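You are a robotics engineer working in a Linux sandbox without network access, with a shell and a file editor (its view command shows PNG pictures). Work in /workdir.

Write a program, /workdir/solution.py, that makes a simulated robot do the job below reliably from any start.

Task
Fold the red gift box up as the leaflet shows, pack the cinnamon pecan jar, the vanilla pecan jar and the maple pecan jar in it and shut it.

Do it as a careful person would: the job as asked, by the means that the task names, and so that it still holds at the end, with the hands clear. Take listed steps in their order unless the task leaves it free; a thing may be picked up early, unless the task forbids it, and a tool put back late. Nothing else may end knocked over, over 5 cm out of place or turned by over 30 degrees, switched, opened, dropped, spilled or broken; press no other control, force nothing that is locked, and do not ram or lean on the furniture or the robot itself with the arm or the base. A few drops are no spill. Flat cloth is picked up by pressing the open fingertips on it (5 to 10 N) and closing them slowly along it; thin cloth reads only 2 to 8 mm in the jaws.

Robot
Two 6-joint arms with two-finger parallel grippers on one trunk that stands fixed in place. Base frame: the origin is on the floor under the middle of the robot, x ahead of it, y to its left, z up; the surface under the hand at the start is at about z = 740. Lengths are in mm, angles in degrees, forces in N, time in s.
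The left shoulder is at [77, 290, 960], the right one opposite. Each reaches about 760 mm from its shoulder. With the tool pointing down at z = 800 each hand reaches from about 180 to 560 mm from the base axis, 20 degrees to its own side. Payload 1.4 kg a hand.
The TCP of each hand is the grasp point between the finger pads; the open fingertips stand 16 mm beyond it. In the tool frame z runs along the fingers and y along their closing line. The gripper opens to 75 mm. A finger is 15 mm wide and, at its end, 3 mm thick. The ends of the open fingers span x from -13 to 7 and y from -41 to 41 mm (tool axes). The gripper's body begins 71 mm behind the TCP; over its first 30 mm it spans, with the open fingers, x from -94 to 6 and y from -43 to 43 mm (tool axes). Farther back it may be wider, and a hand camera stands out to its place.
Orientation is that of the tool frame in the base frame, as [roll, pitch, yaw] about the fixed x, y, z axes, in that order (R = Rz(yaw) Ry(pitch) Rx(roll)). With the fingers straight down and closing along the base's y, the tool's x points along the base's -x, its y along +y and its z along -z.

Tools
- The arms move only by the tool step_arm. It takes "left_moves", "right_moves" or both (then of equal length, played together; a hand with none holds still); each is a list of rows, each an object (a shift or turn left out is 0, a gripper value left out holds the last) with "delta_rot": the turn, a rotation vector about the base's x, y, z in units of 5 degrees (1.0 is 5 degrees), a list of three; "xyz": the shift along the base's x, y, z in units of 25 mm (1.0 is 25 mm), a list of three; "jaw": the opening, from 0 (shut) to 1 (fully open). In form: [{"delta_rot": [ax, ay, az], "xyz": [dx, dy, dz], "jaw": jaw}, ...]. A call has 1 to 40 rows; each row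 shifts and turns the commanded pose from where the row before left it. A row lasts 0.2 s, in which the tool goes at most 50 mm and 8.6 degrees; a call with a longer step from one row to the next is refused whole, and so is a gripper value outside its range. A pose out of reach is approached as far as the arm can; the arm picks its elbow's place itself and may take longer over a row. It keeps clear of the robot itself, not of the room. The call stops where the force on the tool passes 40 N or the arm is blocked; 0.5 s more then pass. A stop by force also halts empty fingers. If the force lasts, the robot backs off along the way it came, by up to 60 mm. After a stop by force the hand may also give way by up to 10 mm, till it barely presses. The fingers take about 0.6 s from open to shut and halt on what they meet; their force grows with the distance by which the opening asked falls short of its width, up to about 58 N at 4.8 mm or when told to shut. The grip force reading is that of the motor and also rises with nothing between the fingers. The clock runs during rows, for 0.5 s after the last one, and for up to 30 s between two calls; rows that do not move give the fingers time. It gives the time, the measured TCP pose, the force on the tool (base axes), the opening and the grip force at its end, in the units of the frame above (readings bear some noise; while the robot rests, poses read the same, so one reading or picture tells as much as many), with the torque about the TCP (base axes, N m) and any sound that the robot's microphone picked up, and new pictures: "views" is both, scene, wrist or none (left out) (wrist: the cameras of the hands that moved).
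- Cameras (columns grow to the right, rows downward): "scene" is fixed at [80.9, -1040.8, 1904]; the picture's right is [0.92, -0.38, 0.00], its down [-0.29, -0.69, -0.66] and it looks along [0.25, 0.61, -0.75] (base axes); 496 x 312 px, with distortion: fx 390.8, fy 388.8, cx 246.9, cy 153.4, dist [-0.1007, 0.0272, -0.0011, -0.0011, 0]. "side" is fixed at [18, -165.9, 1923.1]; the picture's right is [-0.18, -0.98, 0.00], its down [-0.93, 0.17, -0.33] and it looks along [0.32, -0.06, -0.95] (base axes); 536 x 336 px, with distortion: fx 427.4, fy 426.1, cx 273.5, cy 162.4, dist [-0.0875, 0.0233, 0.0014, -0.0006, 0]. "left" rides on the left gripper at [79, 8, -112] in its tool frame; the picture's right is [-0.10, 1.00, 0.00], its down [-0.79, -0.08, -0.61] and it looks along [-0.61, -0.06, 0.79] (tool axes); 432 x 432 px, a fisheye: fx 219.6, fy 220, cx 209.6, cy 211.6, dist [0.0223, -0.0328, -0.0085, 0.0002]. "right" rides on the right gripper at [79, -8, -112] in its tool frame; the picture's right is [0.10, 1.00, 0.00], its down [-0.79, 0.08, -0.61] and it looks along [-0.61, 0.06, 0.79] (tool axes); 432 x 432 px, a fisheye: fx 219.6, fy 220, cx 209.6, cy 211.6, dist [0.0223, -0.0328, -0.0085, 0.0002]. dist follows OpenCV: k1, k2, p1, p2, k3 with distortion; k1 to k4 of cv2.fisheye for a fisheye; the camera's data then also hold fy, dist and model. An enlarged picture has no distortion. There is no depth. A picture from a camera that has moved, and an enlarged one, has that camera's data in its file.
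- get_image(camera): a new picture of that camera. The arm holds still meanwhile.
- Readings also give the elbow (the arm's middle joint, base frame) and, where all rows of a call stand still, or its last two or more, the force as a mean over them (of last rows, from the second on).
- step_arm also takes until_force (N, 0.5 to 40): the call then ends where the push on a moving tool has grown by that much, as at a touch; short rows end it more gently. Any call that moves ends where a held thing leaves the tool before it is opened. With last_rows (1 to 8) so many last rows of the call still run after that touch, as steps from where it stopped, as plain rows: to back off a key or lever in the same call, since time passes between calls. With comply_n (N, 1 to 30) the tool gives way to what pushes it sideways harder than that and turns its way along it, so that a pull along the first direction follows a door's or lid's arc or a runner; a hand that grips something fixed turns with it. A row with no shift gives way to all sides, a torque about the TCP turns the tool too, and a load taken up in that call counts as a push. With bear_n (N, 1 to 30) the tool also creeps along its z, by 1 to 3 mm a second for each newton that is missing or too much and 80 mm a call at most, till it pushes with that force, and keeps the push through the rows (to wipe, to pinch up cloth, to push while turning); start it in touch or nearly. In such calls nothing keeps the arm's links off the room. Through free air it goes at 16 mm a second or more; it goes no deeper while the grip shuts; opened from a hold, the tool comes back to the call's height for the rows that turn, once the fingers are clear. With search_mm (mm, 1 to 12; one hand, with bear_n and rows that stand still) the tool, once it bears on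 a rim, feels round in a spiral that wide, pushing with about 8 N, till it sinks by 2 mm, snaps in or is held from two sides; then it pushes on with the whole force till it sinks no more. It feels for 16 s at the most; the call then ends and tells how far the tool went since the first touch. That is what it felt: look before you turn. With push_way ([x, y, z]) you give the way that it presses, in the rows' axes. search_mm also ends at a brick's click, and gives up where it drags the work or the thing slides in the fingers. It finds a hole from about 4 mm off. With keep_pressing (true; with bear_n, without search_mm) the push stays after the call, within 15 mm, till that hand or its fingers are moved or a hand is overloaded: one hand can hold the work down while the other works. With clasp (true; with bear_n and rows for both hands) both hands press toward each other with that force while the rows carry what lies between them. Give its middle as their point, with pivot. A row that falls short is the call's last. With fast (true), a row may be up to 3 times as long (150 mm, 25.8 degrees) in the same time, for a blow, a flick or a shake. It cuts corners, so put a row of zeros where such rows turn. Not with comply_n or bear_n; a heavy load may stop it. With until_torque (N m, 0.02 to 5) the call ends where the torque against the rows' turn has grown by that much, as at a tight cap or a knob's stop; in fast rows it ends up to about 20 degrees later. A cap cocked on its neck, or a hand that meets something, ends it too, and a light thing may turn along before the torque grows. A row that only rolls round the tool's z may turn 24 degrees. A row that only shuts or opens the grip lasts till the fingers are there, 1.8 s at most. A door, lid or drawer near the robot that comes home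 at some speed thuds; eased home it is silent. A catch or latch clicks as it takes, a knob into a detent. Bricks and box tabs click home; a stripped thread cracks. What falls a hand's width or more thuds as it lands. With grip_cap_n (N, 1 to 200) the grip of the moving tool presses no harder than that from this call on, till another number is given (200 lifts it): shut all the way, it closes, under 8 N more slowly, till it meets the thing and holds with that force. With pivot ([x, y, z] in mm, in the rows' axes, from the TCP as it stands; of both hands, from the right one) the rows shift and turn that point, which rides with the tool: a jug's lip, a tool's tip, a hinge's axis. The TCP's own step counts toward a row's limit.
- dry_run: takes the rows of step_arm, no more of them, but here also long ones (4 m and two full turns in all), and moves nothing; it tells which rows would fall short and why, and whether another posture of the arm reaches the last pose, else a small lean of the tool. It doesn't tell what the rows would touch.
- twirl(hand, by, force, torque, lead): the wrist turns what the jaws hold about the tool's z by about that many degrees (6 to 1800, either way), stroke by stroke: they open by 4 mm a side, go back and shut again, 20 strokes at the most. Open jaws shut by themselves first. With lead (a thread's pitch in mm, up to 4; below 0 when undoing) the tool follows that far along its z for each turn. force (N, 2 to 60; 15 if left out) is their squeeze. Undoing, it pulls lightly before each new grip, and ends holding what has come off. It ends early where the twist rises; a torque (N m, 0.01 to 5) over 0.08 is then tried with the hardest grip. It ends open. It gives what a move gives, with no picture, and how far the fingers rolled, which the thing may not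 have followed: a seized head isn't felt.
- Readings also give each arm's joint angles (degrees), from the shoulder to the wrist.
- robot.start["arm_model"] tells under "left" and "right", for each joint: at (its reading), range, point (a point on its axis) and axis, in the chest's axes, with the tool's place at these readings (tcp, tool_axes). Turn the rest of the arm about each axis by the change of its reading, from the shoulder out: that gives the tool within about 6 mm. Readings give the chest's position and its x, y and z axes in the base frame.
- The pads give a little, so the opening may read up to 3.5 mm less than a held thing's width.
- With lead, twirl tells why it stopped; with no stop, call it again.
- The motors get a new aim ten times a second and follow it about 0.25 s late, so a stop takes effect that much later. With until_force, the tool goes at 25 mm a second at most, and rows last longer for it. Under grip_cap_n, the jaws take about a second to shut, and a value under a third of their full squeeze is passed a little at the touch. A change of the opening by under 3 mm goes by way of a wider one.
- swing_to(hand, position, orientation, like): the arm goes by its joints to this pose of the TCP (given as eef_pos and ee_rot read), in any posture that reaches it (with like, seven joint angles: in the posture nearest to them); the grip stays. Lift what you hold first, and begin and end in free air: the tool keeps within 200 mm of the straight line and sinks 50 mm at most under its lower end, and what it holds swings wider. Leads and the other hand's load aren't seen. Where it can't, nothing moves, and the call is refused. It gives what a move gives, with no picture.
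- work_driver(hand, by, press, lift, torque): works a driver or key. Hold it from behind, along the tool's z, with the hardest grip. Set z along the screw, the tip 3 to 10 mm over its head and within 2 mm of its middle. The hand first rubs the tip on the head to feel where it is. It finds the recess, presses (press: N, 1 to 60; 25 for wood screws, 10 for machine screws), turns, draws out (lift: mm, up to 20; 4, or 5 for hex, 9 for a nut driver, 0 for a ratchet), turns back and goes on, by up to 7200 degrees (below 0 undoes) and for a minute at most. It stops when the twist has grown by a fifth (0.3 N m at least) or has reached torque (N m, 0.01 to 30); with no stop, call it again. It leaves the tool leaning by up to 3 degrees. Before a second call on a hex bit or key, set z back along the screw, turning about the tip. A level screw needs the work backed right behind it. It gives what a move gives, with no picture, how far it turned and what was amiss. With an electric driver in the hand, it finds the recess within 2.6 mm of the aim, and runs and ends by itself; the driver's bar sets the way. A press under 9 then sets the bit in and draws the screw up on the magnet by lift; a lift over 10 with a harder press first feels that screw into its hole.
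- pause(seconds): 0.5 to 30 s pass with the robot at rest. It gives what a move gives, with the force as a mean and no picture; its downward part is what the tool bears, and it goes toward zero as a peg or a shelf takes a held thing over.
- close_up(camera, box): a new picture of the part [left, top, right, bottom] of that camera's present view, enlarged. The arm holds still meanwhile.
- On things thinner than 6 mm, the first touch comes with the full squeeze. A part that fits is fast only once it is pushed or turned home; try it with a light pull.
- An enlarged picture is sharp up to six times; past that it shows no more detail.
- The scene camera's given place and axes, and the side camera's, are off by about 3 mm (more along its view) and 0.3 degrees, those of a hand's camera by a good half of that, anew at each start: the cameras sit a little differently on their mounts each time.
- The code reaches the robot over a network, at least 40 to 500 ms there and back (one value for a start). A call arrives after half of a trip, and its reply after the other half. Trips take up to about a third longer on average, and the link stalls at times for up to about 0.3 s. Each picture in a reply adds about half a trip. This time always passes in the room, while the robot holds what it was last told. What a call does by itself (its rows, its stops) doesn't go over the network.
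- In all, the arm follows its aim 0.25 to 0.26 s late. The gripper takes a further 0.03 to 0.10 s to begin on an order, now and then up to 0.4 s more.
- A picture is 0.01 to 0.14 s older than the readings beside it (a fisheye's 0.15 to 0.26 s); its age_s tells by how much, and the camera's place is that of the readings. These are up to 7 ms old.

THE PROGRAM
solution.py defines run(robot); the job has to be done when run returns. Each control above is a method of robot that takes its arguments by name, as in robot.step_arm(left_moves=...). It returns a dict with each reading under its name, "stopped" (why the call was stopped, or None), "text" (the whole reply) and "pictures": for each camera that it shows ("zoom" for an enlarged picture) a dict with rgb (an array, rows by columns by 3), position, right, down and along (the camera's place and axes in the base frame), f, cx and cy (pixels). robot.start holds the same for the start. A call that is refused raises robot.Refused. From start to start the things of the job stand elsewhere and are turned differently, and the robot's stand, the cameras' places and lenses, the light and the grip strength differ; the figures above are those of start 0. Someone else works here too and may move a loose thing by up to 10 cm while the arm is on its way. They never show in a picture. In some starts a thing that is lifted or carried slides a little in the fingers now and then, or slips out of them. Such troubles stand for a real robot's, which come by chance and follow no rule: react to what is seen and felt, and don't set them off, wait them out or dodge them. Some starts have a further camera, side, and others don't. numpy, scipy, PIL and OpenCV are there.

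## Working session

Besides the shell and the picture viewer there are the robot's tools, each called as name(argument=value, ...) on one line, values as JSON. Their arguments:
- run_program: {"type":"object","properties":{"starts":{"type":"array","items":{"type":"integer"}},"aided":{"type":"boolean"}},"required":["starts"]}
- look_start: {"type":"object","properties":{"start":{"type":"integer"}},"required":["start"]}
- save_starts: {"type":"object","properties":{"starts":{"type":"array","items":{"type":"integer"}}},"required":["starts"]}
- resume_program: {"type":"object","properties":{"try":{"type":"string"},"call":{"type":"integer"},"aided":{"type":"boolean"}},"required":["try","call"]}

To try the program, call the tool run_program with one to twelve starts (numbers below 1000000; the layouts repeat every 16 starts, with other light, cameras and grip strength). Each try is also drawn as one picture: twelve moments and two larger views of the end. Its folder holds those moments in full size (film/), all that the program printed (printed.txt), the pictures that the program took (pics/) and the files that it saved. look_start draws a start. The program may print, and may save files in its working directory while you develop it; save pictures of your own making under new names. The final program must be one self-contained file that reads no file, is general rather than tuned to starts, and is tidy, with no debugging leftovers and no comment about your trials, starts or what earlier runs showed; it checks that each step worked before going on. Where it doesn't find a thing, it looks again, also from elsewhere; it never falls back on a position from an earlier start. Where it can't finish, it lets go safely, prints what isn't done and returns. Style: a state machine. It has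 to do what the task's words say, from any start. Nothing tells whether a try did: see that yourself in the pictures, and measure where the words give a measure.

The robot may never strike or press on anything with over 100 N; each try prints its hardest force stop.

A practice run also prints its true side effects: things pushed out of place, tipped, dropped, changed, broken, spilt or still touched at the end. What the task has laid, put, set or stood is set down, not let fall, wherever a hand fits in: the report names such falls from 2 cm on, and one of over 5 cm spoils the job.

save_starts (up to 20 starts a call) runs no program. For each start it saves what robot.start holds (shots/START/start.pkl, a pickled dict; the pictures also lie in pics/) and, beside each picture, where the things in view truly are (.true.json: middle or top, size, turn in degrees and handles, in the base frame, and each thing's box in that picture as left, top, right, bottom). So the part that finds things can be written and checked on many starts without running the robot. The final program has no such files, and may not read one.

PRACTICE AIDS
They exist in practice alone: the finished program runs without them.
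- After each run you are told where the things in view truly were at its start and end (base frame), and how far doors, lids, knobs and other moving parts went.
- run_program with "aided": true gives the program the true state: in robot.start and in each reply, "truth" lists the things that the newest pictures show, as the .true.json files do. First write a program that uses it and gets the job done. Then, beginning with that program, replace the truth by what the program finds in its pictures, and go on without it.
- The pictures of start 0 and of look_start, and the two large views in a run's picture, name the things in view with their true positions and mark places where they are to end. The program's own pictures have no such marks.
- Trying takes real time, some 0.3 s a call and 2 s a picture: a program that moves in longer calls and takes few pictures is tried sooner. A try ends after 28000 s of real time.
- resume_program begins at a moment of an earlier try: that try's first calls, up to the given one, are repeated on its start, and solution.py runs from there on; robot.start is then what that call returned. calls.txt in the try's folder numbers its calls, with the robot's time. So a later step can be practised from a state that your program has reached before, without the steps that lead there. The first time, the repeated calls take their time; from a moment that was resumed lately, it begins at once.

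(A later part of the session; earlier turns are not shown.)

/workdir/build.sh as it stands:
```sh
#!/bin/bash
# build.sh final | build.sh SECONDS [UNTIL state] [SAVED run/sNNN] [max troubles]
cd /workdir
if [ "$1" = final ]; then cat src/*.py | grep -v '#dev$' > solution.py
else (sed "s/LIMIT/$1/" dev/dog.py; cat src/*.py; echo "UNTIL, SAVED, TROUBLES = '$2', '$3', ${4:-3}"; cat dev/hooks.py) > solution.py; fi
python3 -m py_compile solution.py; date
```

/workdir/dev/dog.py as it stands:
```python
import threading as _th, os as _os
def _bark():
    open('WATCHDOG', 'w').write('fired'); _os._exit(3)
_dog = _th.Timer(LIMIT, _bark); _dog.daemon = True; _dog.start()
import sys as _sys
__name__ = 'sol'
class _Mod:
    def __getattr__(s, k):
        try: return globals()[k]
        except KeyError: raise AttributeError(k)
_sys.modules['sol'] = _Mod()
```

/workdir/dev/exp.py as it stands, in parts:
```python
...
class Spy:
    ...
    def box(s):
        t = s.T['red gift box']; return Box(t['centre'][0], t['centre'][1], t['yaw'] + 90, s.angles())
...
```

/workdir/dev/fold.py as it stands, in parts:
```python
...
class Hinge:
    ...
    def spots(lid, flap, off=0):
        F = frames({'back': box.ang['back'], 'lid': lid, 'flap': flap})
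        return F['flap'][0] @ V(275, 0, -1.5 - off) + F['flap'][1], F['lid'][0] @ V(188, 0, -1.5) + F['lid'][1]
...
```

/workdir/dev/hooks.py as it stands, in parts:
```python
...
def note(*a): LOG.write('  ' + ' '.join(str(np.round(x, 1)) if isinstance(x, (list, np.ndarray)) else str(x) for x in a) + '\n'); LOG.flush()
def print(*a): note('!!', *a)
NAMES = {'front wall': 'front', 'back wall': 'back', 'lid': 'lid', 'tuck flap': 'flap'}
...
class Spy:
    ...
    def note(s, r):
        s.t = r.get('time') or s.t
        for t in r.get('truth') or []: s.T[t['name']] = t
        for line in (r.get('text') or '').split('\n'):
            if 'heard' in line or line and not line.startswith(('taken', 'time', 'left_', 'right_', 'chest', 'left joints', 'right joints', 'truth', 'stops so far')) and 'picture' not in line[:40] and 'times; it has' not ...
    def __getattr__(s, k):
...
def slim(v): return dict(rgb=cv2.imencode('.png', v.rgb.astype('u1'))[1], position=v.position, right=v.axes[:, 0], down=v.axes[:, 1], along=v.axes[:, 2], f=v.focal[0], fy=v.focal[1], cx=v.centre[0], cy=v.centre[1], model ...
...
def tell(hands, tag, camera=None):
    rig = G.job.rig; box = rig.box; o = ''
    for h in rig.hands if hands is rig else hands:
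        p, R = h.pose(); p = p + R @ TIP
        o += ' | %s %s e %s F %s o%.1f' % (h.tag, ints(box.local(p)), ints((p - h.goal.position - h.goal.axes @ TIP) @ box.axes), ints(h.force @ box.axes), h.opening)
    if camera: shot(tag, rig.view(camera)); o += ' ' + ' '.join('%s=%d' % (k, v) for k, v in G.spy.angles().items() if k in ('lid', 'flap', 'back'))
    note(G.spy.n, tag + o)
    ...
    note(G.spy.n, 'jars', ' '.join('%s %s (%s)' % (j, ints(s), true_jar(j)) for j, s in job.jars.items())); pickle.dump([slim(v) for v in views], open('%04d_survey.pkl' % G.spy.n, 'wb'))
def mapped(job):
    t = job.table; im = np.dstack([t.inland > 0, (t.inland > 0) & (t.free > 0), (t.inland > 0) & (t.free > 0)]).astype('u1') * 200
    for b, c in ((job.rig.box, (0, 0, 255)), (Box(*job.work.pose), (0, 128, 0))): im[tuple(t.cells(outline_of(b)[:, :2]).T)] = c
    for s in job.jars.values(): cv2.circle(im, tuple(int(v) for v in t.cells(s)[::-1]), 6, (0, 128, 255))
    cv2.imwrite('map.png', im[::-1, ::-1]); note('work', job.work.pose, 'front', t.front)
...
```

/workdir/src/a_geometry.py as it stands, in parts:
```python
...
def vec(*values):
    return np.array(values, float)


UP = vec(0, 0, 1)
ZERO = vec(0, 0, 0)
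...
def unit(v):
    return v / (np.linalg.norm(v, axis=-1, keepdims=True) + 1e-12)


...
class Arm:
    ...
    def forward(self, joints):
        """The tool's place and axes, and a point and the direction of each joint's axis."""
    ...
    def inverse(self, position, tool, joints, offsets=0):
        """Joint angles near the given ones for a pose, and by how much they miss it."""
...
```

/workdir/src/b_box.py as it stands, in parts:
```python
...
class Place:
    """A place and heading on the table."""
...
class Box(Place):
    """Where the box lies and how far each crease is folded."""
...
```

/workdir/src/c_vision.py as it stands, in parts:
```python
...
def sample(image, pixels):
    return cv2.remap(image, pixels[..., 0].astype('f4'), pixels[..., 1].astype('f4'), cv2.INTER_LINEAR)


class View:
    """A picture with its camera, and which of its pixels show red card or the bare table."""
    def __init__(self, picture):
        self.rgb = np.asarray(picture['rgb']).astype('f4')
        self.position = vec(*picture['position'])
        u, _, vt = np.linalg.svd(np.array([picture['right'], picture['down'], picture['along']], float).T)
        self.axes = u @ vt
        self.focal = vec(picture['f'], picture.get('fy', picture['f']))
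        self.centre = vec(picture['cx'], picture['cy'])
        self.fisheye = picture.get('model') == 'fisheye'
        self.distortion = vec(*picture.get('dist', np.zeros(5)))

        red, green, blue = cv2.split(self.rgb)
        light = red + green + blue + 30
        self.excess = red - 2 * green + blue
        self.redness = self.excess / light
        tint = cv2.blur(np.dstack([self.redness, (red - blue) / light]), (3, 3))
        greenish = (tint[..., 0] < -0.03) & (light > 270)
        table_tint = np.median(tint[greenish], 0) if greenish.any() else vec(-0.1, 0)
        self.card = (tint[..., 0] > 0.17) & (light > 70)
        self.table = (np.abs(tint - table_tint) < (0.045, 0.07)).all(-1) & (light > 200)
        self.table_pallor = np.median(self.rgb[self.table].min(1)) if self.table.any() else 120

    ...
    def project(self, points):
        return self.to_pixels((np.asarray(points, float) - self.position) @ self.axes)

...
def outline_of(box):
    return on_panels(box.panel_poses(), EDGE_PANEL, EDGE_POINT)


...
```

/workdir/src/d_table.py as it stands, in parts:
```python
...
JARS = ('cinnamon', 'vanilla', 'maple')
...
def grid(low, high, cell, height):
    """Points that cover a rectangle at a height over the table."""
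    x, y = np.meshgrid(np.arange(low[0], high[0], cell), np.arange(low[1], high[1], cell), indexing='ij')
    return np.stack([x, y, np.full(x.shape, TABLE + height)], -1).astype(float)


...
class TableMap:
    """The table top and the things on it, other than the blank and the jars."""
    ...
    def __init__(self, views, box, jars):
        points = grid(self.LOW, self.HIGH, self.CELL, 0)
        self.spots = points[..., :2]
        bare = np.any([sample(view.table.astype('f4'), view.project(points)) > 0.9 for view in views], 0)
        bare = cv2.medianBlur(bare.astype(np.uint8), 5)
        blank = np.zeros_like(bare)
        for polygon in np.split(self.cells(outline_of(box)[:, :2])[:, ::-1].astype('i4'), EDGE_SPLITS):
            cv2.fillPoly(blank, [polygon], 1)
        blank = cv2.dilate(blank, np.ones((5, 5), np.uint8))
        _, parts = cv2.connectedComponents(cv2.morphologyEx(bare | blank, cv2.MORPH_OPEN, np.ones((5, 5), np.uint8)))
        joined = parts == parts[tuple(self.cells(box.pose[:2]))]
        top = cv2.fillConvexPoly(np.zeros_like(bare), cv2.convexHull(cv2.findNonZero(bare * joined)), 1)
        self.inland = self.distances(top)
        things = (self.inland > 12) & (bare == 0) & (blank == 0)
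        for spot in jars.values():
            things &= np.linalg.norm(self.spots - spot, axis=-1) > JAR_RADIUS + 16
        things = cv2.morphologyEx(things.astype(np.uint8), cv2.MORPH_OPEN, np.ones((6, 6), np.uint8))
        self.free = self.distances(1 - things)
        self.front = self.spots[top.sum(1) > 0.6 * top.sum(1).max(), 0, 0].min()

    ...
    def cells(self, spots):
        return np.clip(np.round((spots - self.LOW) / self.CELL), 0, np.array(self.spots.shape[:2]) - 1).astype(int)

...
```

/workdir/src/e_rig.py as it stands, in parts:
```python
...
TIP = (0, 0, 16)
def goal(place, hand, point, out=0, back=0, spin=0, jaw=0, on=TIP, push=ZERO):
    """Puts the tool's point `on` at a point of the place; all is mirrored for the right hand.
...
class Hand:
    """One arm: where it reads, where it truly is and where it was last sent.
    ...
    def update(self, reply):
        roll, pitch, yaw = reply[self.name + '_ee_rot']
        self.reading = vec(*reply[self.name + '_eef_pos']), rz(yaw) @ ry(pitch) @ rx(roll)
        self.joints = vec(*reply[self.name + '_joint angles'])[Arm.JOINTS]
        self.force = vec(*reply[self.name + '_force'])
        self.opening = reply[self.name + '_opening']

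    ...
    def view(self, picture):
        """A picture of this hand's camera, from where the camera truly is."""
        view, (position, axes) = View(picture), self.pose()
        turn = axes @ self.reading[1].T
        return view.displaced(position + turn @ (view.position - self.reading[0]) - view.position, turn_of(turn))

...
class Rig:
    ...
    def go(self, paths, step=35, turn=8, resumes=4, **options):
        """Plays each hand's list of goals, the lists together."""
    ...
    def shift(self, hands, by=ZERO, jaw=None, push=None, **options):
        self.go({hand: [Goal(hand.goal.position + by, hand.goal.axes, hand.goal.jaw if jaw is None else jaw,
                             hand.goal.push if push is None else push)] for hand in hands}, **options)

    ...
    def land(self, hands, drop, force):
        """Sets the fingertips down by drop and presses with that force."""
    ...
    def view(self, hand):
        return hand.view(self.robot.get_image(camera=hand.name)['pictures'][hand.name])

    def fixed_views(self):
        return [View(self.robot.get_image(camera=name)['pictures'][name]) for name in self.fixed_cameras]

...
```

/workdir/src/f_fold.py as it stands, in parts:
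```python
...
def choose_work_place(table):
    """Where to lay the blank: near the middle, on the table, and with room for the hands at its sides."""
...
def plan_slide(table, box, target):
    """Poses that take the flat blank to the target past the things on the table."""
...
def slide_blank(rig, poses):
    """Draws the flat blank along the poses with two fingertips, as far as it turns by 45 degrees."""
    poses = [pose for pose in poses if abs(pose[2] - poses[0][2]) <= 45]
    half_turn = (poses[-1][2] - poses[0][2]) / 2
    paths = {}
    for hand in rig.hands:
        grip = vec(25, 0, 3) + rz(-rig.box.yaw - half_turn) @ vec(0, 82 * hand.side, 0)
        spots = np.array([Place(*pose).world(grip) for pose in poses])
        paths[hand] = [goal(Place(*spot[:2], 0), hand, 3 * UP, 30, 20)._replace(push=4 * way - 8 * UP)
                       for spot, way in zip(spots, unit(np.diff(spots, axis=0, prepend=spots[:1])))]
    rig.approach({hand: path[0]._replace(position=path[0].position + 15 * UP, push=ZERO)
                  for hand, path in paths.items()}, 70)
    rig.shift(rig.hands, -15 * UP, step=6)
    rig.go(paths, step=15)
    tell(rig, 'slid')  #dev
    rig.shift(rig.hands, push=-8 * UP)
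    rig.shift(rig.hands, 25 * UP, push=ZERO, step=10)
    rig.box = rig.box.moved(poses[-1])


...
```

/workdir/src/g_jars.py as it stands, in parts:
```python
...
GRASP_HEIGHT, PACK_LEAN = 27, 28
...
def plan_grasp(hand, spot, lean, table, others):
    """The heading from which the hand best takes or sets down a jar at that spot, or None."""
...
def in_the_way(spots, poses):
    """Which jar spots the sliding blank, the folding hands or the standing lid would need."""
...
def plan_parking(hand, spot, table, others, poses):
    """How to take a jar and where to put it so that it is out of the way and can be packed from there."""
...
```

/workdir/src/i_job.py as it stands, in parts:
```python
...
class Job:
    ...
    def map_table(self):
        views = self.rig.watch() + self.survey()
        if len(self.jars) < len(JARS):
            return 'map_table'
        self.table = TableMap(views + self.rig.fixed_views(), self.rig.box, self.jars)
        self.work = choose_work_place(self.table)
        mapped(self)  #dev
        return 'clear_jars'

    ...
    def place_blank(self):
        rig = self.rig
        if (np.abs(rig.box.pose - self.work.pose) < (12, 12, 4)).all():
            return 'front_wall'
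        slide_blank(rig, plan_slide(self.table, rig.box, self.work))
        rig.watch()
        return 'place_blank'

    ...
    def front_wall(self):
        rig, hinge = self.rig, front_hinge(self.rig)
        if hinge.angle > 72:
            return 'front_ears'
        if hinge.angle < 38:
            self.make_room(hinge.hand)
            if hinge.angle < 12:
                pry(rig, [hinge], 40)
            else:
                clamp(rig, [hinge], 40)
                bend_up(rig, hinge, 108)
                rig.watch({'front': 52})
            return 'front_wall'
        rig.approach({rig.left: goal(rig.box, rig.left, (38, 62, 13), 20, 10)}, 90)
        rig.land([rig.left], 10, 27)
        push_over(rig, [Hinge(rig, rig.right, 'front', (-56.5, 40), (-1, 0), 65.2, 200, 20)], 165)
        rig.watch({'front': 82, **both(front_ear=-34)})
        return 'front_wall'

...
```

View /workdir/tmp/a.png

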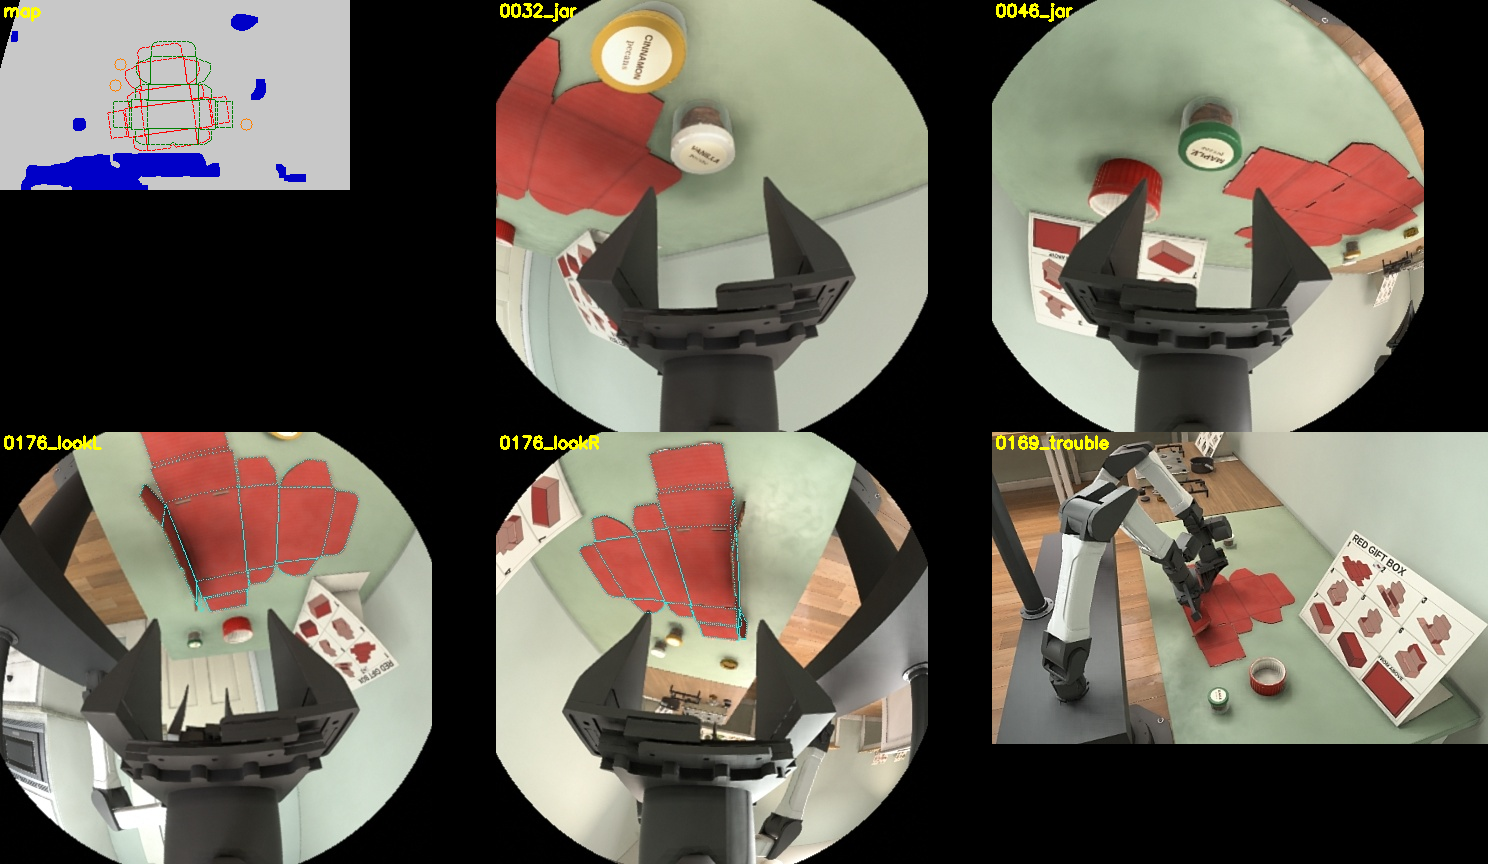

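```bash
cd /workdir; cat > dev/lib.py <<'E'
import glob, pickle, sys, types
src = ''.join(open(f).read() for f in sorted(glob.glob('/workdir/src/*.py')))
m = types.ModuleType('sol'); sys.modules['sol'] = m; exec(compile('\n'.join(l if not l.endswith('#dev') else '' for l in src.split('\n')), 'sol', 'exec'), m.__dict__); globals().update({k: v for k, v in m.__dict__.items() if not k.startswith('__')})
np.set_printoptions(precision=1, suppress=True, linewidth=200)
def fat(d): return View({**d, 'rgb': cv2.imdecode(d['rgb'], 1)})
def load(f): return pickle.load(open(f, 'rb'))
def tile(ims, cols, name='/workdir/tmp/a.png'):
    h = max(i.shape[0] for i in ims); w = max(i.shape[1] for i in ims); rows = -(-len(ims) // cols); o = np.zeros((rows * h, cols * w, 3), 'u1')
    for k, i in enumerate(ims): o[k // cols * h:k // cols * h + i.shape[0], k % cols * w:k % cols * w + i.shape[1]] = i if i.ndim == 3 else i[..., None]
    cv2.imwrite(name, o)
def label(im, t): return cv2.putText(np.ascontiguousarray(im), str(t), (3, 14), 0, .5, (0, 255, 255), 1)
E
cat > tmp/t.py <<'E'
import sys; sys.path.insert(0,'dev')
from lib import *
vs=[fat(d) for d in load('runs/067_start9/0028_survey.pkl')]+[fat(d) for d in load('runs/067_start9/0019_fit.pkl')[0]]
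P=grid(TableMap.LOW,TableMap.HIGH,4,0); ims=[]
for v in vs:
    im=sample(v.rgb,v.project(P)).astype('u1')[...,::-1].copy(); t=sample(v.table.astype('f4'),v.project(P))>.9
    im[t]=im[t]*vec(1,1,.5); ims.append(im[::-1,::-1])
tile(ims,4)
st=load('shots/9/start.pkl'); h=Hand('left',st)
for out,back in ((30,20),(0,0),(0,12),(6,12),(10,10),(0,20)):
    g=goal(Place(400,0,0),h,(0,125,3),out,back); q=h.arm.inverse(g.position,g.axes,h.joints)[0]; p,R,pts,w=h.arm.forward(q); J=np.cross(w,p+R@TIP-pts); C=J.T@(J/h.JOINT_STIFFNESS[:,None]); print(out,back,np.diag(C).round(2).tolist(),(C[2,:2]/C[2,2]).round(2).tolist())
E
python3 tmp/t.py
```

```text
30 20 [5.01, 2.63, 1.47] [0.92, -0.97]
0 0 [5.27, 3.83, 0.61] [-0.72, -0.15]
0 12 [5.36, 3.99, 0.5] [1.15, -0.66]
6 12 [5.47, 3.79, 0.57] [1.23, -1.14]
10 10 [5.51, 3.61, 0.62] [0.94, -1.28]
0 20 [5.16, 4.1, 0.65] [1.87, -0.78]
```

View /workdir/tmp/a.png

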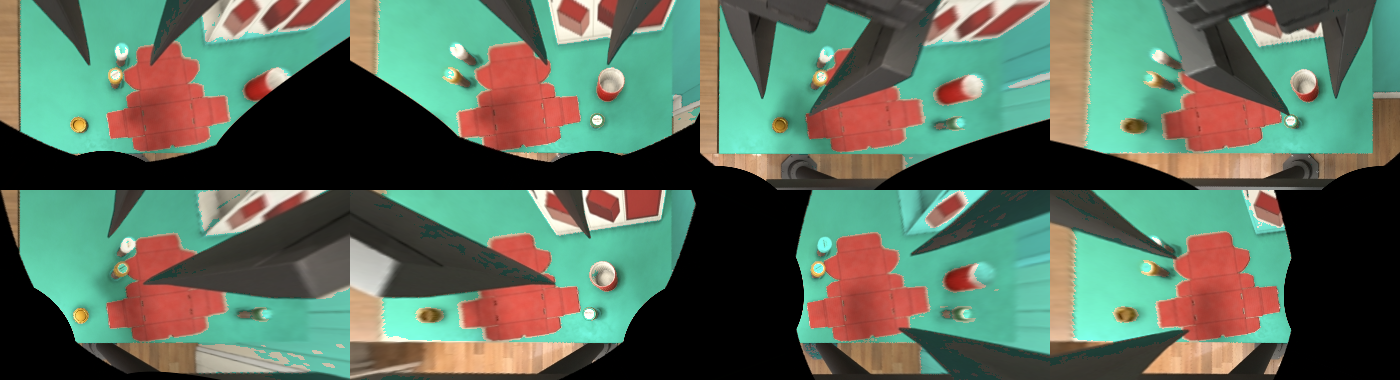

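```bash
cd /workdir; python3 - <<'E'
import re
def sub(f,a,b):
    s=open(f).read(); assert s.count(a)==1,(f,a,s.count(a)); open(f,'w').write(s.replace(a,b))
open('dev/ed.py','w').write('''def sub(f,a,b,n=1):
    import glob
    f=glob.glob('/workdir/src/%s*.py'%f)[0] if '/' not in f else f
    s=open(f).read(); assert s.count(a)==n,(f,a,s.count(a)); open(f,'w').write(s.replace(a,b))
''')
sub('src/d_table.py',"""        bare = np.any([sample(view.table.astype('f4'), view.project(points)) > 0.9 for view in views], 0)
        bare = cv2.medianBlur(bare.astype(np.uint8), 5)
""","""        votes = sum(sample((view.table - 0.3 * view.lit).astype('f4'), view.project(points))
                    * unit(points - view.position)[..., 2] ** 2 for view in views)
        bare = cv2.medianBlur((votes > 0.05).astype(np.uint8), 5)
""")
sub('src/c_vision.py',"""        self.table = (np.abs(tint - table_tint) < (0.045, 0.07)).all(-1) & (light > 200)
""","""        self.lit = light > 230
        self.table = (np.abs(tint - table_tint + (0.015, 0)) < (0.045, 0.07)).all(-1) & self.lit
""")
sub('src/f_fold.py',"vec(0, 82 * hand.side, 0)","vec(0, 124 * hand.side, 0)")
sub('src/f_fold.py',"3 * UP, 30, 20)._replace(push=4 * way - 8 * UP)","3 * UP, 0, 4)._replace(push=7 * way - 10 * UP)")
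sub('src/f_fold.py',"""    rig.shift(rig.hands, -15 * UP, step=6)
    rig.go(paths, step=15)
    tell(rig, 'slid')  #dev
    rig.shift(rig.hands, push=-8 * UP)
""","""    rig.land(rig.hands, 15, 10)
    rig.go({hand: [target._replace(position=target.position + hand.goal.position - path[0].position) for target in path]
            for hand, path in paths.items()}, step=15)
    tell(rig, 'slid')  #dev
    rig.shift(rig.hands, push=-10 * UP)
""")
sub('src/i_job.py',"(12, 12, 4)","(15, 15, 7)")
sub('src/i_job.py',"200, 20)], 165)","200, 20)], 157)")
sub('src/i_job.py',"""        self.table = TableMap(views + self.rig.fixed_views(), self.rig.box, self.jars)
        self.work = choose_work_place(self.table)
        mapped(self)  #dev""","""        views += self.rig.fixed_views()
        self.table = TableMap(views, self.rig.box, self.jars)
        self.work = choose_work_place(self.table)
        mapped(self, views)  #dev""")
sub('dev/hooks.py',"def mapped(job):\n","def mapped(job, views):\n    pickle.dump(([slim(v) for v in views], job.rig.box.pose, job.jars), open('map.pkl', 'wb'))\n")
sub('dev/hooks.py',"line[:200])","line[:75])")
sub('dev/hooks.py',"def print(*a): note('!!', *a)","def print(*a): note('!!', ' '.join(map(str, a))[:130])")
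E
cat > dev/t_map.py <<'E'
import sys; sys.path.insert(0,'/workdir/dev')
from lib import *
ims=[]
for f in sorted(sum((glob.glob('/workdir/runs/%s/map.pkl'%a) for a in sys.argv[1:]),[])):
    vs,pose,jars=load(f); vs=[fat(v) for v in vs]; box=Box(*pose); t=TableMap(vs,box,jars); work=choose_work_place(t)
    im = np.dstack([t.inland > 0, (t.inland > 0) & (t.free > 0), (t.inland > 0) & (t.free > 0)]).astype('u1') * 200
    for b, c in ((box, (0, 0, 255)), (Box(*work.pose), (0, 128, 0))): im[tuple(t.cells(outline_of(b)[:, :2]).T)] = c
    poses=plan_slide(t,box,work); st=load('/workdir/shots/9/start.pkl'); H=[Hand(n,st) for n in('left','right')]; px=lambda s: tuple(int(v) for v in t.cells(s)[::-1]); o=''
    for j in JARS:
        s=jars[j]; cv2.circle(im, px(s), 6, (0, 128, 255)); h=H[int(s[1]<0)]; others=[v for k,v in jars.items() if k!=j]
        if in_the_way([s],poses)[0] or not plan_grasp(h,s,PACK_LEAN,t,others):
            try: take,put=plan_parking(h,s,t,others,poses); jars[j]=put.place.pose[:2]; cv2.line(im,px(s),px(jars[j]),(0,0,0)); cv2.circle(im, px(jars[j]), 6, (0, 0, 0)); o+=' %s %s->%s'%(j[0],s.round(),jars[j])
            except Trouble as e: o+=' %s FAIL'%j
    print(f.split('/')[-2],work.pose,t.front,o); ims.append(label(im[::-1,::-1],f.split('/')[-2]))
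tile(ims,4)
E
python3 dev/t_map.py 067_start9
cat > tmp/t.py <<'E'
import sys; sys.path.insert(0,'dev')
from lib import *
st=load('shots/9/start.pkl'); h=Hand('left',st)
for z in (3,70):
  for y in (100,-70):
    for x in range(380,620,5):
        g=goal(Place(0,0,0),h,(x,y,z),0,4); q,m=h.arm.inverse(g.position,g.axes,h.joints)
        if m>1: print(z,y,x,np.hypot(x-60,y-300).round(),q); break
print(h.arm.range)
E
python3 tmp/t.py
```

```text
3 100 535 515.0 [21.6 90.1  4.1 81.7 91.5 21.5]
3 -70 425 520.0 [43.  88.1  8.2 80.5 92.7 43. ]
70 100 525 506.0 [21.9 72.2 25.3 78.2 91.5 21.9]
70 -70 410 509.0 [44.1 79.9  9.5 87.4 92.8 44.1]
[[-148.  173.]
 [ -88.  118.]
 [   2.  175.]
 [ -88.   88.]
 [   2.  178.]
 [-118.  118.]]Traceback (most recent call last):
  File "/workdir/dev/t_map.py", line 15, in <module>
    tile(ims,4)
    ~~~~^^^^^^^
  File "/workdir/dev/lib.py", line 8, in tile
    h = max(i.shape[0] for i in ims); w = max(i.shape[1] for i in ims); rows = -(-len(ims) // cols); o = np.zeros((rows * h, cols * w, 3), 'u1')
ValueError: max() iterable argument is empty
```

```bash
cd /workdir; python3 - <<'E'
import sys; sys.path.insert(0,'dev')
from ed import sub
sub('f',"""        paths[hand] = [goal(Place(*spot[:2], 0), hand, 3 * UP, 0, 4)._replace(push=7 * way - 10 * UP)
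                       for spot, way in zip(spots, unit(np.diff(spots, axis=0, prepend=spots[:1])))]
""","""        leans = np.interp(np.linalg.norm(spots[:, :2] - hand.foot, axis=1), (475, 550), (0, 18))
        paths[hand] = [goal(Place(*spot[:2], 0), hand, 3 * UP, lean, 4 + lean)._replace(push=7 * way - 10 * UP)
                       for spot, lean, way in zip(spots, leans, unit(np.diff(spots, axis=0, prepend=spots[:1])))]
""")
sub('e',"""        self.errors, self.nudge = np.zeros(11), ZERO
""","""        self.foot = self.arm.points[0, :2]
        self.errors, self.nudge = np.zeros(11), ZERO
""")
sub('g',"hand.arm.points[0, :2]","hand.foot",2)
E
cat > sum.sh <<'E'
#!/bin/bash
cd /workdir; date; n=${1:-$(ls runs | tail -1 | cut -c1-3)}
for d in $(ls -d runs/${n}_start* | sort -V); do echo "== $d: $(grep '^# [0-9]' $d/log.txt | awk '{print $3}' | uniq -c | awk '{printf "%s*%s ", $2, $1}' | sed 's/\*1 / /g; s/find_blank map_table //') $(grep '^# END' $d/log.txt)"; grep -A1 -E '!!|Error' $d/log.txt | grep -v '^--' | cut -c1-130 | sed 's/ (the readings.*//' | paste - - | sed 's/ t=.*//'; done
E
chmod +x sum.sh; ./build.sh 900 front_wall
```

```text
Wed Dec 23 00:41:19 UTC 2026
```

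run_program(starts=[0,1,2,3,4,5,6,7,8,12,13,15], aided=true)

```text
start 0: the program ran to its end; ended at 80 s after 81 calls; force stops 0; side effects: none; picture: runs/068_start0/film.png
truly, at the start (base frame, mm): red gift box middle [343.0, -43.0, 741.0], turned -79.0 degrees; cinnamon pecan jar middle [578.0, 121.0, 761.0], turned -10.0 degrees; red gift box inside top [347.0, -42.0, 743.0], turned -79.0 degrees; vanilla pecan jar middle [331.0, 439.0, 761.0], turned -167.0 degrees; maple pecan jar middle [287.0, -488.0, 761.0], turned -29.0 degrees; red gift box left wall top middle [311.0, 126.0, 741.0], turned to 0.0 degrees (shut 90.0, open 0.0); red gift box left outer wall middle [318.0, 91.0, 741.0], turned to -0.0 degrees (shut 90.0, open 0.0); red gift box left inner wall middle [305.0, 161.0, 741.0], turned to 0.0 degrees (shut 90.0, open 0.0); red gift box right front ear middle [281.0, -182.0, 741.0], turned to -0.0 degrees (shut 90.0, open 0.0); red gift box front wall middle [256.0, -60.0, 741.0], turned to 0.0 degrees (shut 90.0, open 0.0); red gift box right outer wall middle [369.0, -176.0, 741.0], turned to -0.0 degrees (shut 90.0, open 0.0); red gift box left back ear middle [406.0, 96.0, 741.0], turned to 0.0 degrees (shut 90.0, open 0.0); red gift box left front ear middle [234.0, 63.0, 741.0], turned to -0.0 degrees (shut 90.0, open 0.0); red gift box right wall top middle [376.0, -212.0, 741.0], turned to 0.0 degrees (shut 90.0, open 0.0); red gift box right back ear middle [453.0, -149.0, 741.0], turned to 0.0 degrees (shut 90.0, open 0.0); red gift box back wall middle [431.0, -26.0, 741.0], turned to -0.0 degrees (shut 90.0, open 0.0)
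truly, at the end (base frame, mm): red gift box middle [399.0, -3.0, 742.0], turned -88.0 degrees; cinnamon pecan jar middle [581.0, 242.0, 761.0], turned 0.0 degrees; red gift box inside top [403.0, -3.0, 743.0], turned -88.0 degrees; vanilla pecan jar middle [331.0, 439.0, 761.0], turned -167.0 degrees; maple pecan jar middle [287.0, -488.0, 761.0], turned -29.0 degrees; red gift box right wall top middle [405.0, -175.0, 742.0], turned to 0.4 degrees (shut 90.0, open 0.0); red gift box left wall top middle [394.0, 169.0, 742.0], turned to 0.3 degrees (shut 90.0, open 0.0); red gift box right outer wall middle [403.0, -139.0, 741.0], turned to -0.0 degrees (shut 90.0, open 0.0); red gift box right inner wall middle [406.0, -210.0, 742.0], turned to -0.0 degrees (shut 90.0, open 0.0); red gift box left inner wall middle [392.0, 204.0, 742.0], turned to 0.0 degrees (shut 90.0, open 0.0); red gift box left outer wall middle [395.0, 133.0, 741.0], turned to -0.0 degrees (shut 90.0, open 0.0); red gift box right front ear middle [315.0, -131.0, 742.0], turned to 0.0 degrees (shut 90.0, open 0.0); red gift box left front ear middle [307.0, 119.0, 742.0], turned to 0.1 degrees (shut 90.0, open 0.0); red gift box left back ear middle [483.0, 125.0, 742.0], turned to 0.1 degrees (shut 90.0, open 0.0); red gift box right back ear middle [491.0, -125.0, 742.0], turned to 0.1 degrees (shut 90.0, open 0.0); large flame ring middle [255.0, 280.0, 749.0], turned -81.0 degrees
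truly, parts that move: red gift box left wall top turns from 90 (shut) to 0 (open) degrees: 0 at the start, 0 to 0.3 on the way, 0.3 at the end; red gift box left outer wall turns from 90 (shut) to 0 (open) degrees: -0 at the start, -0 to -0 on the way, -0 at the end; red gift box left inner wall turns from 90 (shut) to 0 (open) degrees: 0 at the start, 0 to 0 on the way, 0 at the end; red gift box right front ear turns from 90 (shut) to 0 (open) degrees: -0 at the start, -0 to -0 on the way, 0 at the end; red gift box front wall turns from 90 (shut) to 0 (open) degrees: 0 at the start, 0 to 0 on the way, 0 at the end; red gift box right outer wall turns from 90 (shut) to 0 (open) degrees: -0 at the start, -0 to -0 on the way, -0 at the end; red gift box left back ear turns from 90 (shut) to 0 (open) degrees: 0 at the start, 0 to 0.1 on the way, 0.1 at the end; red gift box left front ear turns from 90 (shut) to 0 (open) degrees: -0 at the start, -0 to 0.1 on the way, 0.1 at the end

start 1: the program ran to its end; ended at 64 s after 62 calls; force stops 0; side effects: none; picture: runs/068_start1/film.png
truly, at the start (base frame, mm): red gift box middle [404.0, -176.0, 741.0], turned -65.0 degrees; cinnamon pecan jar middle [677.0, 51.0, 761.0], turned -100.0 degrees; red gift box inside top [408.0, -174.0, 743.0], turned -65.0 degrees; vanilla pecan jar middle [485.0, 178.0, 761.0], turned 94.0 degrees; maple pecan jar middle [304.0, -457.0, 761.0], turned 18.0 degrees; red gift box front wall middle [324.0, -214.0, 741.0], turned to 0.0 degrees (shut 90.0, open 0.0); red gift box right front ear middle [378.0, -327.0, 741.0], turned to -0.0 degrees (shut 90.0, open 0.0); large flame ring middle [305.0, 230.0, 749.0], turned -81.0 degrees; red gift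 box left front ear middle [271.0, -101.0, 741.0], turned to -0.0 degrees (shut 90.0, open 0.0); red gift box right outer wall middle [462.0, -299.0, 741.0], turned to -0.0 degrees (shut 90.0, open 0.0); red gift box left outer wall middle [346.0, -53.0, 741.0], turned to -0.0 degrees (shut 90.0, open 0.0); red gift box back wall middle [485.0, -138.0, 741.0], turned to -0.0 degrees (shut 90.0, open 0.0); red gift box right wall top middle [478.0, -331.0, 741.0], turned to 0.0 degrees (shut 90.0, open 0.0); red gift box left wall top middle [330.0, -21.0, 741.0], turned to 0.0 degrees (shut 90.0, open 0.0); red gift box right back ear middle [537.0, -251.0, 741.0], turned to 0.0 degrees (shut 90.0, open 0.0); red gift box right inner wall middle [493.0, -363.0, 741.0], turned to 0.0 degrees (shut 90.0, open 0.0)
truly, at the end (base frame, mm): red gift box middle [404.0, -176.0, 741.0], turned -65.0 degrees; cinnamon pecan jar middle [677.0, 51.0, 761.0], turned -100.0 degrees; red gift box inside top [408.0, -174.0, 743.0], turned -65.0 degrees; vanilla pecan jar middle [485.0, 178.0, 761.0], turned 94.0 degrees; maple pecan jar middle [304.0, -457.0, 761.0], turned 18.0 degrees; red gift box right front ear middle [378.0, -327.0, 741.0], turned to -0.0 degrees (shut 90.0, open 0.0); red gift box right outer wall middle [462.0, -299.0, 741.0], turned to -0.0 degrees (shut 90.0, open 0.0); red gift box left inner wall middle [315.0, 11.0, 741.0], turned to 0.0 degrees (shut 90.0, open 0.0); red gift box front wall middle [324.0, -214.0, 741.0], turned to 0.0 degrees (shut 90.0, open 0.0); red gift box left back ear middle [429.0, -26.0, 741.0], turned to 0.0 degrees (shut 90.0, open 0.0); red gift box right wall top middle [478.0, -331.0, 741.0], turned to 0.0 degrees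 (shut 90.0, open 0.0); red gift box left wall top middle [330.0, -21.0, 741.0], turned to 0.0 degrees (shut 90.0, open 0.0); red gift box left outer wall middle [346.0, -53.0, 741.0], turned to -0.0 degrees (shut 90.0, open 0.0); red gift box right inner wall middle [493.0, -363.0, 741.0], turned to 0.0 degrees (shut 90.0, open 0.0); red gift box left lid wing middle [514.0, 4.0, 741.0], turned to 0.0 degrees (shut 90.0, open 0.0); red gift box right back ear middle [537.0, -251.0, 741.0], turned to 0.0 degrees (shut 90.0, open 0.0)
truly, parts that move: red gift box front wall turns from 90 (shut) to 0 (open) degrees: 0 at the start, 0 to 0 on the way, 0 at the end; red gift box right front ear turns from 90 (shut) to 0 (open) degrees: -0 at the start, -0 to -0 on the way, -0 at the end; red gift box left front ear turns from 90 (shut) to 0 (open) degrees: -0 at the start, -0 to -0 on the way, -0 at the end; red gift box right outer wall turns from 90 (shut) to 0 (open) degrees: -0 at the start, -0 to -0 on the way, -0 at the end; red gift box left outer wall turns from 90 (shut) to 0 (open) degrees: -0 at the start, -0 to -0 on the way, -0 at the end; red gift box back wall turns from 90 (shut) to 0 (open) degrees: -0 at the start, -0 to -0 on the way, -0 at the end; red gift box right wall top turns from 90 (shut) to 0 (open) degrees: 0 at the start, 0 to 0 on the way, 0 at the end; red gift box left wall top turns from 90 (shut) to 0 (open) degrees: 0 at the start, 0 to 0 on the way, 0 at the end

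start 2: the program ran to its end; ended at 119 s after 108 calls; force stops 0; side effects: none; picture: runs/068_start2/film.png
truly, at the start (base frame, mm): red gift box middle [456.0, -58.0, 741.0], turned -68.0 degrees; cinnamon pecan jar middle [566.0, 189.0, 761.0], turned -119.0 degrees; red gift box inside top [459.0, -57.0, 743.0], turned -68.0 degrees; vanilla pecan jar middle [601.0, 280.0, 761.0], turned 19.0 degrees; maple pecan jar middle [438.0, -367.0, 761.0], turned -153.0 degrees; red gift box front wall middle [373.0, -91.0, 741.0], turned to 0.0 degrees (shut 90.0, open 0.0); red gift box right front ear middle [420.0, -207.0, 741.0], turned to -0.0 degrees (shut 90.0, open 0.0); red gift box left front ear middle [328.0, 26.0, 741.0], turned to -0.0 degrees (shut 90.0, open 0.0); large flame ring middle [405.0, 330.0, 749.0], turned -81.0 degrees; red gift box right outer wall middle [506.0, -185.0, 741.0], turned to -0.0 degrees (shut 90.0, open 0.0); red gift box left outer wall middle [406.0, 68.0, 741.0], turned to -0.0 degrees (shut 90.0, open 0.0); red gift box right wall top middle [519.0, -218.0, 741.0], turned to 0.0 degrees (shut 90.0, open 0.0); red gift box left wall top middle [392.0, 102.0, 741.0], turned to 0.0 degrees (shut 90.0, open 0.0); red gift box back wall middle [539.0, -26.0, 741.0], turned to -0.0 degrees (shut 90.0, open 0.0); red gift box right inner wall middle [532.0, -251.0, 741.0], turned to 0.0 degrees (shut 90.0, open 0.0); red gift box left inner wall middle [380.0, 134.0, 741.0], turned to 0.0 degrees (shut 90.0, open 0.0)
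truly, at the end (base frame, mm): red gift box middle [433.0, -18.0, 742.0], turned -91.0 degrees; cinnamon pecan jar middle [520.0, 382.0, 761.0], turned -100.0 degrees; red gift box inside top [437.0, -18.0, 743.0], turned -91.0 degrees; vanilla pecan jar middle [601.0, 280.0, 761.0], turned 19.0 degrees; maple pecan jar middle [438.0, -367.0, 761.0], turned -153.0 degrees; red gift box right wall top middle [429.0, -189.0, 742.0], turned to 0.3 degrees (shut 90.0, open 0.0); red gift box right outer wall middle [430.0, -153.0, 742.0], turned to -0.0 degrees (shut 90.0, open 0.0); red gift box left wall top middle [436.0, 154.0, 742.0], turned to 0.3 degrees (shut 90.0, open 0.0); red gift box right inner wall middle [429.0, -225.0, 742.0], turned to 0.1 degrees (shut 90.0, open 0.0); red gift box left inner wall middle [437.0, 190.0, 742.0], turned to 0.1 degrees (shut 90.0, open 0.0); red gift box left outer wall middle [436.0, 118.0, 741.0], turned to -0.0 degrees (shut 90.0, open 0.0); red gift box right front ear middle [343.0, -141.0, 742.0], turned to 0.1 degrees (shut 90.0, open 0.0); red gift box left front ear middle [348.0, 109.0, 742.0], turned to 0.0 degrees (shut 90.0, open 0.0); red gift box right back ear middle [518.0, -144.0, 742.0], turned to 0.1 degrees (shut 90.0, open 0.0); red gift box left back ear middle [523.0, 106.0, 742.0], turned to 0.1 degrees (shut 90.0, open 0.0); large flame ring middle [405.0, 330.0, 749.0], turned -81.0 degrees
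truly, parts that move: red gift box front wall turns from 90 (shut) to 0 (open) degrees: 0 at the start, 0 to 0 on the way, 0 at the end; red gift box right front ear turns from 90 (shut) to 0 (open) degrees: -0 at the start, -0 to 0.1 on the way, 0.1 at the end; red gift box left front ear turns from 90 (shut) to 0 (open) degrees: -0 at the start, -0 to -0 on the way, 0 at the end; red gift box right outer wall turns from 90 (shut) to 0 (open) degrees: -0 at the start, -0 to -0 on the way, -0 at the end; red gift box left outer wall turns from 90 (shut) to 0 (open) degrees: -0 at the start, -0 to -0 on the way, -0 at the end; red gift box right wall top turns from 90 (shut) to 0 (open) degrees: 0 at the start, 0 to 0.3 on the way, 0.3 at the end; red gift box left wall top turns from 90 (shut) to 0 (open) degrees: 0 at the start, 0 to 0.3 on the way, 0.3 at the end; red gift box back wall turns from 90 (shut) to 0 (open) degrees: -0 at the start, -0 to -0 on the way, 0 at the end

start 3: the program ran to its end; ended at 164 s after 124 calls; force stops 0; side effects: none; picture: runs/068_start3/film.png
truly, at the start (base frame, mm): red gift box middle [339.0, -178.0, 742.0], turned -119.0 degrees; cinnamon pecan jar middle [541.0, 272.0, 761.0], turned 154.0 degrees; red gift box inside top [343.0, -180.0, 743.0], turned -119.0 degrees; vanilla pecan jar middle [431.0, 204.0, 761.0], turned 5.0 degrees; maple pecan jar middle [469.0, -355.0, 764.0], turned 96.0 degrees; red gift box right outer wall middle [274.0, -298.0, 741.0], turned to 0.0 degrees (shut 90.0, open 0.0); red gift box back wall middle [417.0, -221.0, 741.0], turned to -0.0 degrees (shut 90.0, open 0.0); red gift box right back ear middle [356.0, -330.0, 741.0], turned to 0.0 degrees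 (shut 90.0, open 0.0); red gift box right wall top middle [257.0, -329.0, 741.0], turned to -0.0 degrees (shut 90.0, open 0.0); red gift box front wall middle [261.0, -136.0, 742.0], turned to -0.0 degrees (shut 90.0, open 0.0); large flame ring middle [305.0, 230.0, 749.0], turned -81.0 degrees; red gift box right front ear middle [202.0, -246.0, 741.0], turned to 0.0 degrees (shut 90.0, open 0.0); red gift box left front ear middle [322.0, -27.0, 742.0], turned to -0.0 degrees (shut 90.0, open 0.0); red gift box right inner wall middle [240.0, -360.0, 742.0], turned to -0.0 degrees (shut 90.0, open 0.0); red gift box left inner wall middle [438.0, 3.0, 742.0], turned to -0.0 degrees (shut 90.0, open 0.0); red gift box left wall top middle [421.0, -28.0, 742.0], turned to -0.0 degrees (shut 90.0, open 0.0)
truly, at the end (base frame, mm): red gift box middle [404.0, -88.0, 742.0], turned -93.0 degrees; cinnamon pecan jar middle [541.0, 272.0, 761.0], turned 154.0 degrees; red gift box inside top [408.0, -88.0, 743.0], turned -93.0 degrees; vanilla pecan jar middle [409.0, 298.0, 761.0], turned 25.0 degrees; maple pecan jar middle [302.0, -455.0, 761.0], turned 156.0 degrees; red gift box left wall top middle [412.0, 83.0, 742.0], turned to 1.0 degrees (shut 90.0, open 0.0); red gift box left inner wall middle [414.0, 119.0, 742.0], turned to 0.0 degrees (shut 90.0, open 0.0); red gift box right wall top middle [395.0, -260.0, 742.0], turned to 0.2 degrees (shut 90.0, open 0.0); red gift box left outer wall middle [411.0, 48.0, 741.0], turned to -0.0 degrees (shut 90.0, open 0.0); red gift box right outer wall middle [397.0, -224.0, 742.0], turned to 0.0 degrees (shut 90.0, open 0.0); red gift box right inner wall middle [393.0, -295.0, 742.0], turned to -0.0 degrees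 (shut 90.0, open 0.0); red gift box left front ear middle [322.0, 41.0, 742.0], turned to 0.1 degrees (shut 90.0, open 0.0); red gift box right back ear middle [485.0, -218.0, 741.0], turned to -0.0 degrees (shut 90.0, open 0.0); red gift box right front ear middle [310.0, -209.0, 742.0], turned to 0.1 degrees (shut 90.0, open 0.0); red gift box left back ear middle [498.0, 32.0, 742.0], turned to 0.1 degrees (shut 90.0, open 0.0); large flame ring middle [305.0, 230.0, 749.0], turned -81.0 degrees
truly, parts that move: red gift box right outer wall turns from 90 (shut) to 0 (open) degrees: 0 at the start, 0 to 0 on the way, 0 at the end; red gift box back wall turns from 90 (shut) to 0 (open) degrees: -0 at the start, -0 to -0 on the way, 0 at the end; red gift box right back ear turns from 90 (shut) to 0 (open) degrees: 0 at the start, 0 to 0 on the way, -0 at the end; red gift box right wall top turns from 90 (shut) to 0 (open) degrees: -0 at the start, -0 to 0.2 on the way, 0.2 at the end; red gift box front wall turns from 90 (shut) to 0 (open) degrees: -0 at the start, -0 to -0 on the way, -0 at the end; red gift box right front ear turns from 90 (shut) to 0 (open) degrees: 0 at the start, 0 to 0.1 on the way, 0.1 at the end; red gift box left front ear turns from 90 (shut) to 0 (open) degrees: -0 at the start, -0 to 0.1 on the way, 0.1 at the end; red gift box right inner wall turns from 90 (shut) to 0 (open) degrees: -0 at the start, -0 to -0 on the way, -0 at the end

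start 4: the program ran to its end; ended at 102 s after 103 calls; force stops 0; side effects: none; picture: runs/068_start4/film.png
truly, at the start (base frame, mm): red gift box middle [312.0, 64.0, 741.0], turned -91.0 degrees; cinnamon pecan jar middle [411.0, 401.0, 761.0], turned 44.0 degrees; red gift box inside top [316.0, 64.0, 743.0], turned -91.0 degrees; vanilla pecan jar middle [394.0, 294.0, 761.0], turned -68.0 degrees; maple pecan jar middle [328.0, -422.0, 761.0], turned -39.0 degrees; red gift box left back ear middle [402.0, 187.0, 741.0], turned to 0.0 degrees (shut 90.0, open 0.0); red gift box left wall top middle [316.0, 236.0, 741.0], turned to 0.0 degrees (shut 90.0, open 0.0); red gift box left inner wall middle [316.0, 271.0, 741.0], turned to 0.0 degrees (shut 90.0, open 0.0); red gift box left outer wall middle [315.0, 200.0, 741.0], turned to -0.0 degrees (shut 90.0, open 0.0); red gift box right outer wall middle [309.0, -72.0, 741.0], turned to -0.0 degrees (shut 90.0, open 0.0); red gift box right front ear middle [222.0, -59.0, 741.0], turned to -0.0 degrees (shut 90.0, open 0.0); red gift box right wall top middle [308.0, -108.0, 741.0], turned to 0.0 degrees (shut 90.0, open 0.0); red gift box left lid wing middle [491.0, 176.0, 741.0], turned to 0.0 degrees (shut 90.0, open 0.0); red gift box right inner wall middle [307.0, -143.0, 741.0], turned to 0.0 degrees (shut 90.0, open 0.0); red gift box left front ear middle [227.0, 191.0, 741.0], turned to -0.0 degrees (shut 90.0, open 0.0); red gift box right back ear middle [397.0, -63.0, 741.0], turned to 0.0 degrees (shut 90.0, open 0.0)
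truly, at the end (base frame, mm): red gift box middle [312.0, 64.0, 741.0], turned -91.0 degrees; cinnamon pecan jar middle [411.0, 401.0, 761.0], turned 44.0 degrees; red gift box inside top [316.0, 64.0, 743.0], turned -91.0 degrees; vanilla pecan jar middle [394.0, 294.0, 761.0], turned -68.0 degrees; maple pecan jar middle [328.0, -422.0, 761.0], turned -39.0 degrees; large flame ring middle [255.0, 380.0, 749.0], turned -81.0 degrees; red gift box left inner wall middle [316.0, 271.0, 741.0], turned to 0.0 degrees (shut 90.0, open 0.0); ramekin middle [395.0, -320.0, 763.0], turned -86.0 degrees; red gift box left wall top middle [316.0, 236.0, 741.0], turned to 0.0 degrees (shut 90.0, open 0.0); red gift box left back ear middle [402.0, 187.0, 741.0], turned to 0.0 degrees (shut 90.0, open 0.0); red gift box left outer wall middle [315.0, 200.0, 741.0], turned to -0.0 degrees (shut 90.0, open 0.0); red gift box left lid wing middle [491.0, 176.0, 741.0], turned to 0.0 degrees (shut 90.0, open 0.0); gift box leaflet middle [671.0, -286.0, 873.0], turned -85.0 degrees; red gift box left front ear middle [227.0, 191.0, 741.0], turned to -0.0 degrees (shut 90.0, open 0.0); red gift box right inner wall middle [307.0, -143.0, 741.0], turned to 0.0 degrees (shut 90.0, open 0.0); red gift box right wall top middle [308.0, -108.0, 741.0], turned to 0.0 degrees (shut 90.0, open 0.0)
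truly, parts that move: red gift box left back ear turns from 90 (shut) to 0 (open) degrees: 0 at the start, 0 to 0 on the way, 0 at the end; red gift box left wall top turns from 90 (shut) to 0 (open) degrees: 0 at the start, 0 to 0 on the way, 0 at the end; red gift box left inner wall turns from 90 (shut) to 0 (open) degrees: 0 at the start, 0 to 0 on the way, 0 at the end; red gift box left outer wall turns from 90 (shut) to 0 (open) degrees: -0 at the start, -0 to -0 on the way, -0 at the end; red gift box right outer wall turns from 90 (shut) to 0 (open) degrees: -0 at the start, -0 to -0 on the way, -0 at the end; red gift box right front ear turns from 90 (shut) to 0 (open) degrees: -0 at the start, -0 to -0 on the way, -0 at the end; red gift box right wall top turns from 90 (shut) to 0 (open) degrees: 0 at the start, 0 to 0 on the way, 0 at the end; red gift box left lid wing turns from 90 (shut) to 0 (open) degrees: 0 at the start, 0 to 0 on the way, 0 at the end

start 5: the program ran to its end; ended at 84 s after 59 calls; force stops 0; side effects: none; picture: runs/068_start5/film.png
truly, at the start (base frame, mm): red gift box middle [454.0, 1.0, 741.0], turned -59.0 degrees; cinnamon pecan jar middle [509.0, 403.0, 761.0], turned -41.0 degrees; red gift box inside top [457.0, 3.0, 743.0], turned -59.0 degrees; vanilla pecan jar middle [291.0, 416.0, 761.0], turned -32.0 degrees; maple pecan jar middle [290.0, -205.0, 761.0], turned -138.0 degrees; red gift box left inner wall middle [346.0, 178.0, 741.0], turned to 0.0 degrees (shut 90.0, open 0.0); red gift box left wall top middle [365.0, 148.0, 741.0], turned to 0.0 degrees (shut 90.0, open 0.0); large flame ring middle [255.0, 330.0, 749.0], turned -81.0 degrees; red gift box left outer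 wall middle [383.0, 117.0, 741.0], turned to -0.0 degrees (shut 90.0, open 0.0); red gift box left back ear middle [464.0, 153.0, 741.0], turned to 0.0 degrees (shut 90.0, open 0.0); red gift box left front ear middle [314.0, 62.0, 741.0], turned to -0.0 degrees (shut 90.0, open 0.0); red gift box front wall middle [378.0, -45.0, 741.0], turned to 0.0 degrees (shut 90.0, open 0.0); red gift box left lid wing middle [545.0, 192.0, 741.0], turned to 0.0 degrees (shut 90.0, open 0.0); red gift box right front ear middle [443.0, -151.0, 741.0], turned to -0.0 degrees (shut 90.0, open 0.0); red gift box back wall middle [530.0, 47.0, 741.0], turned to -0.0 degrees (shut 90.0, open 0.0); red gift box right outer wall middle [524.0, -115.0, 741.0], turned to -0.0 degrees (shut 90.0, open 0.0)
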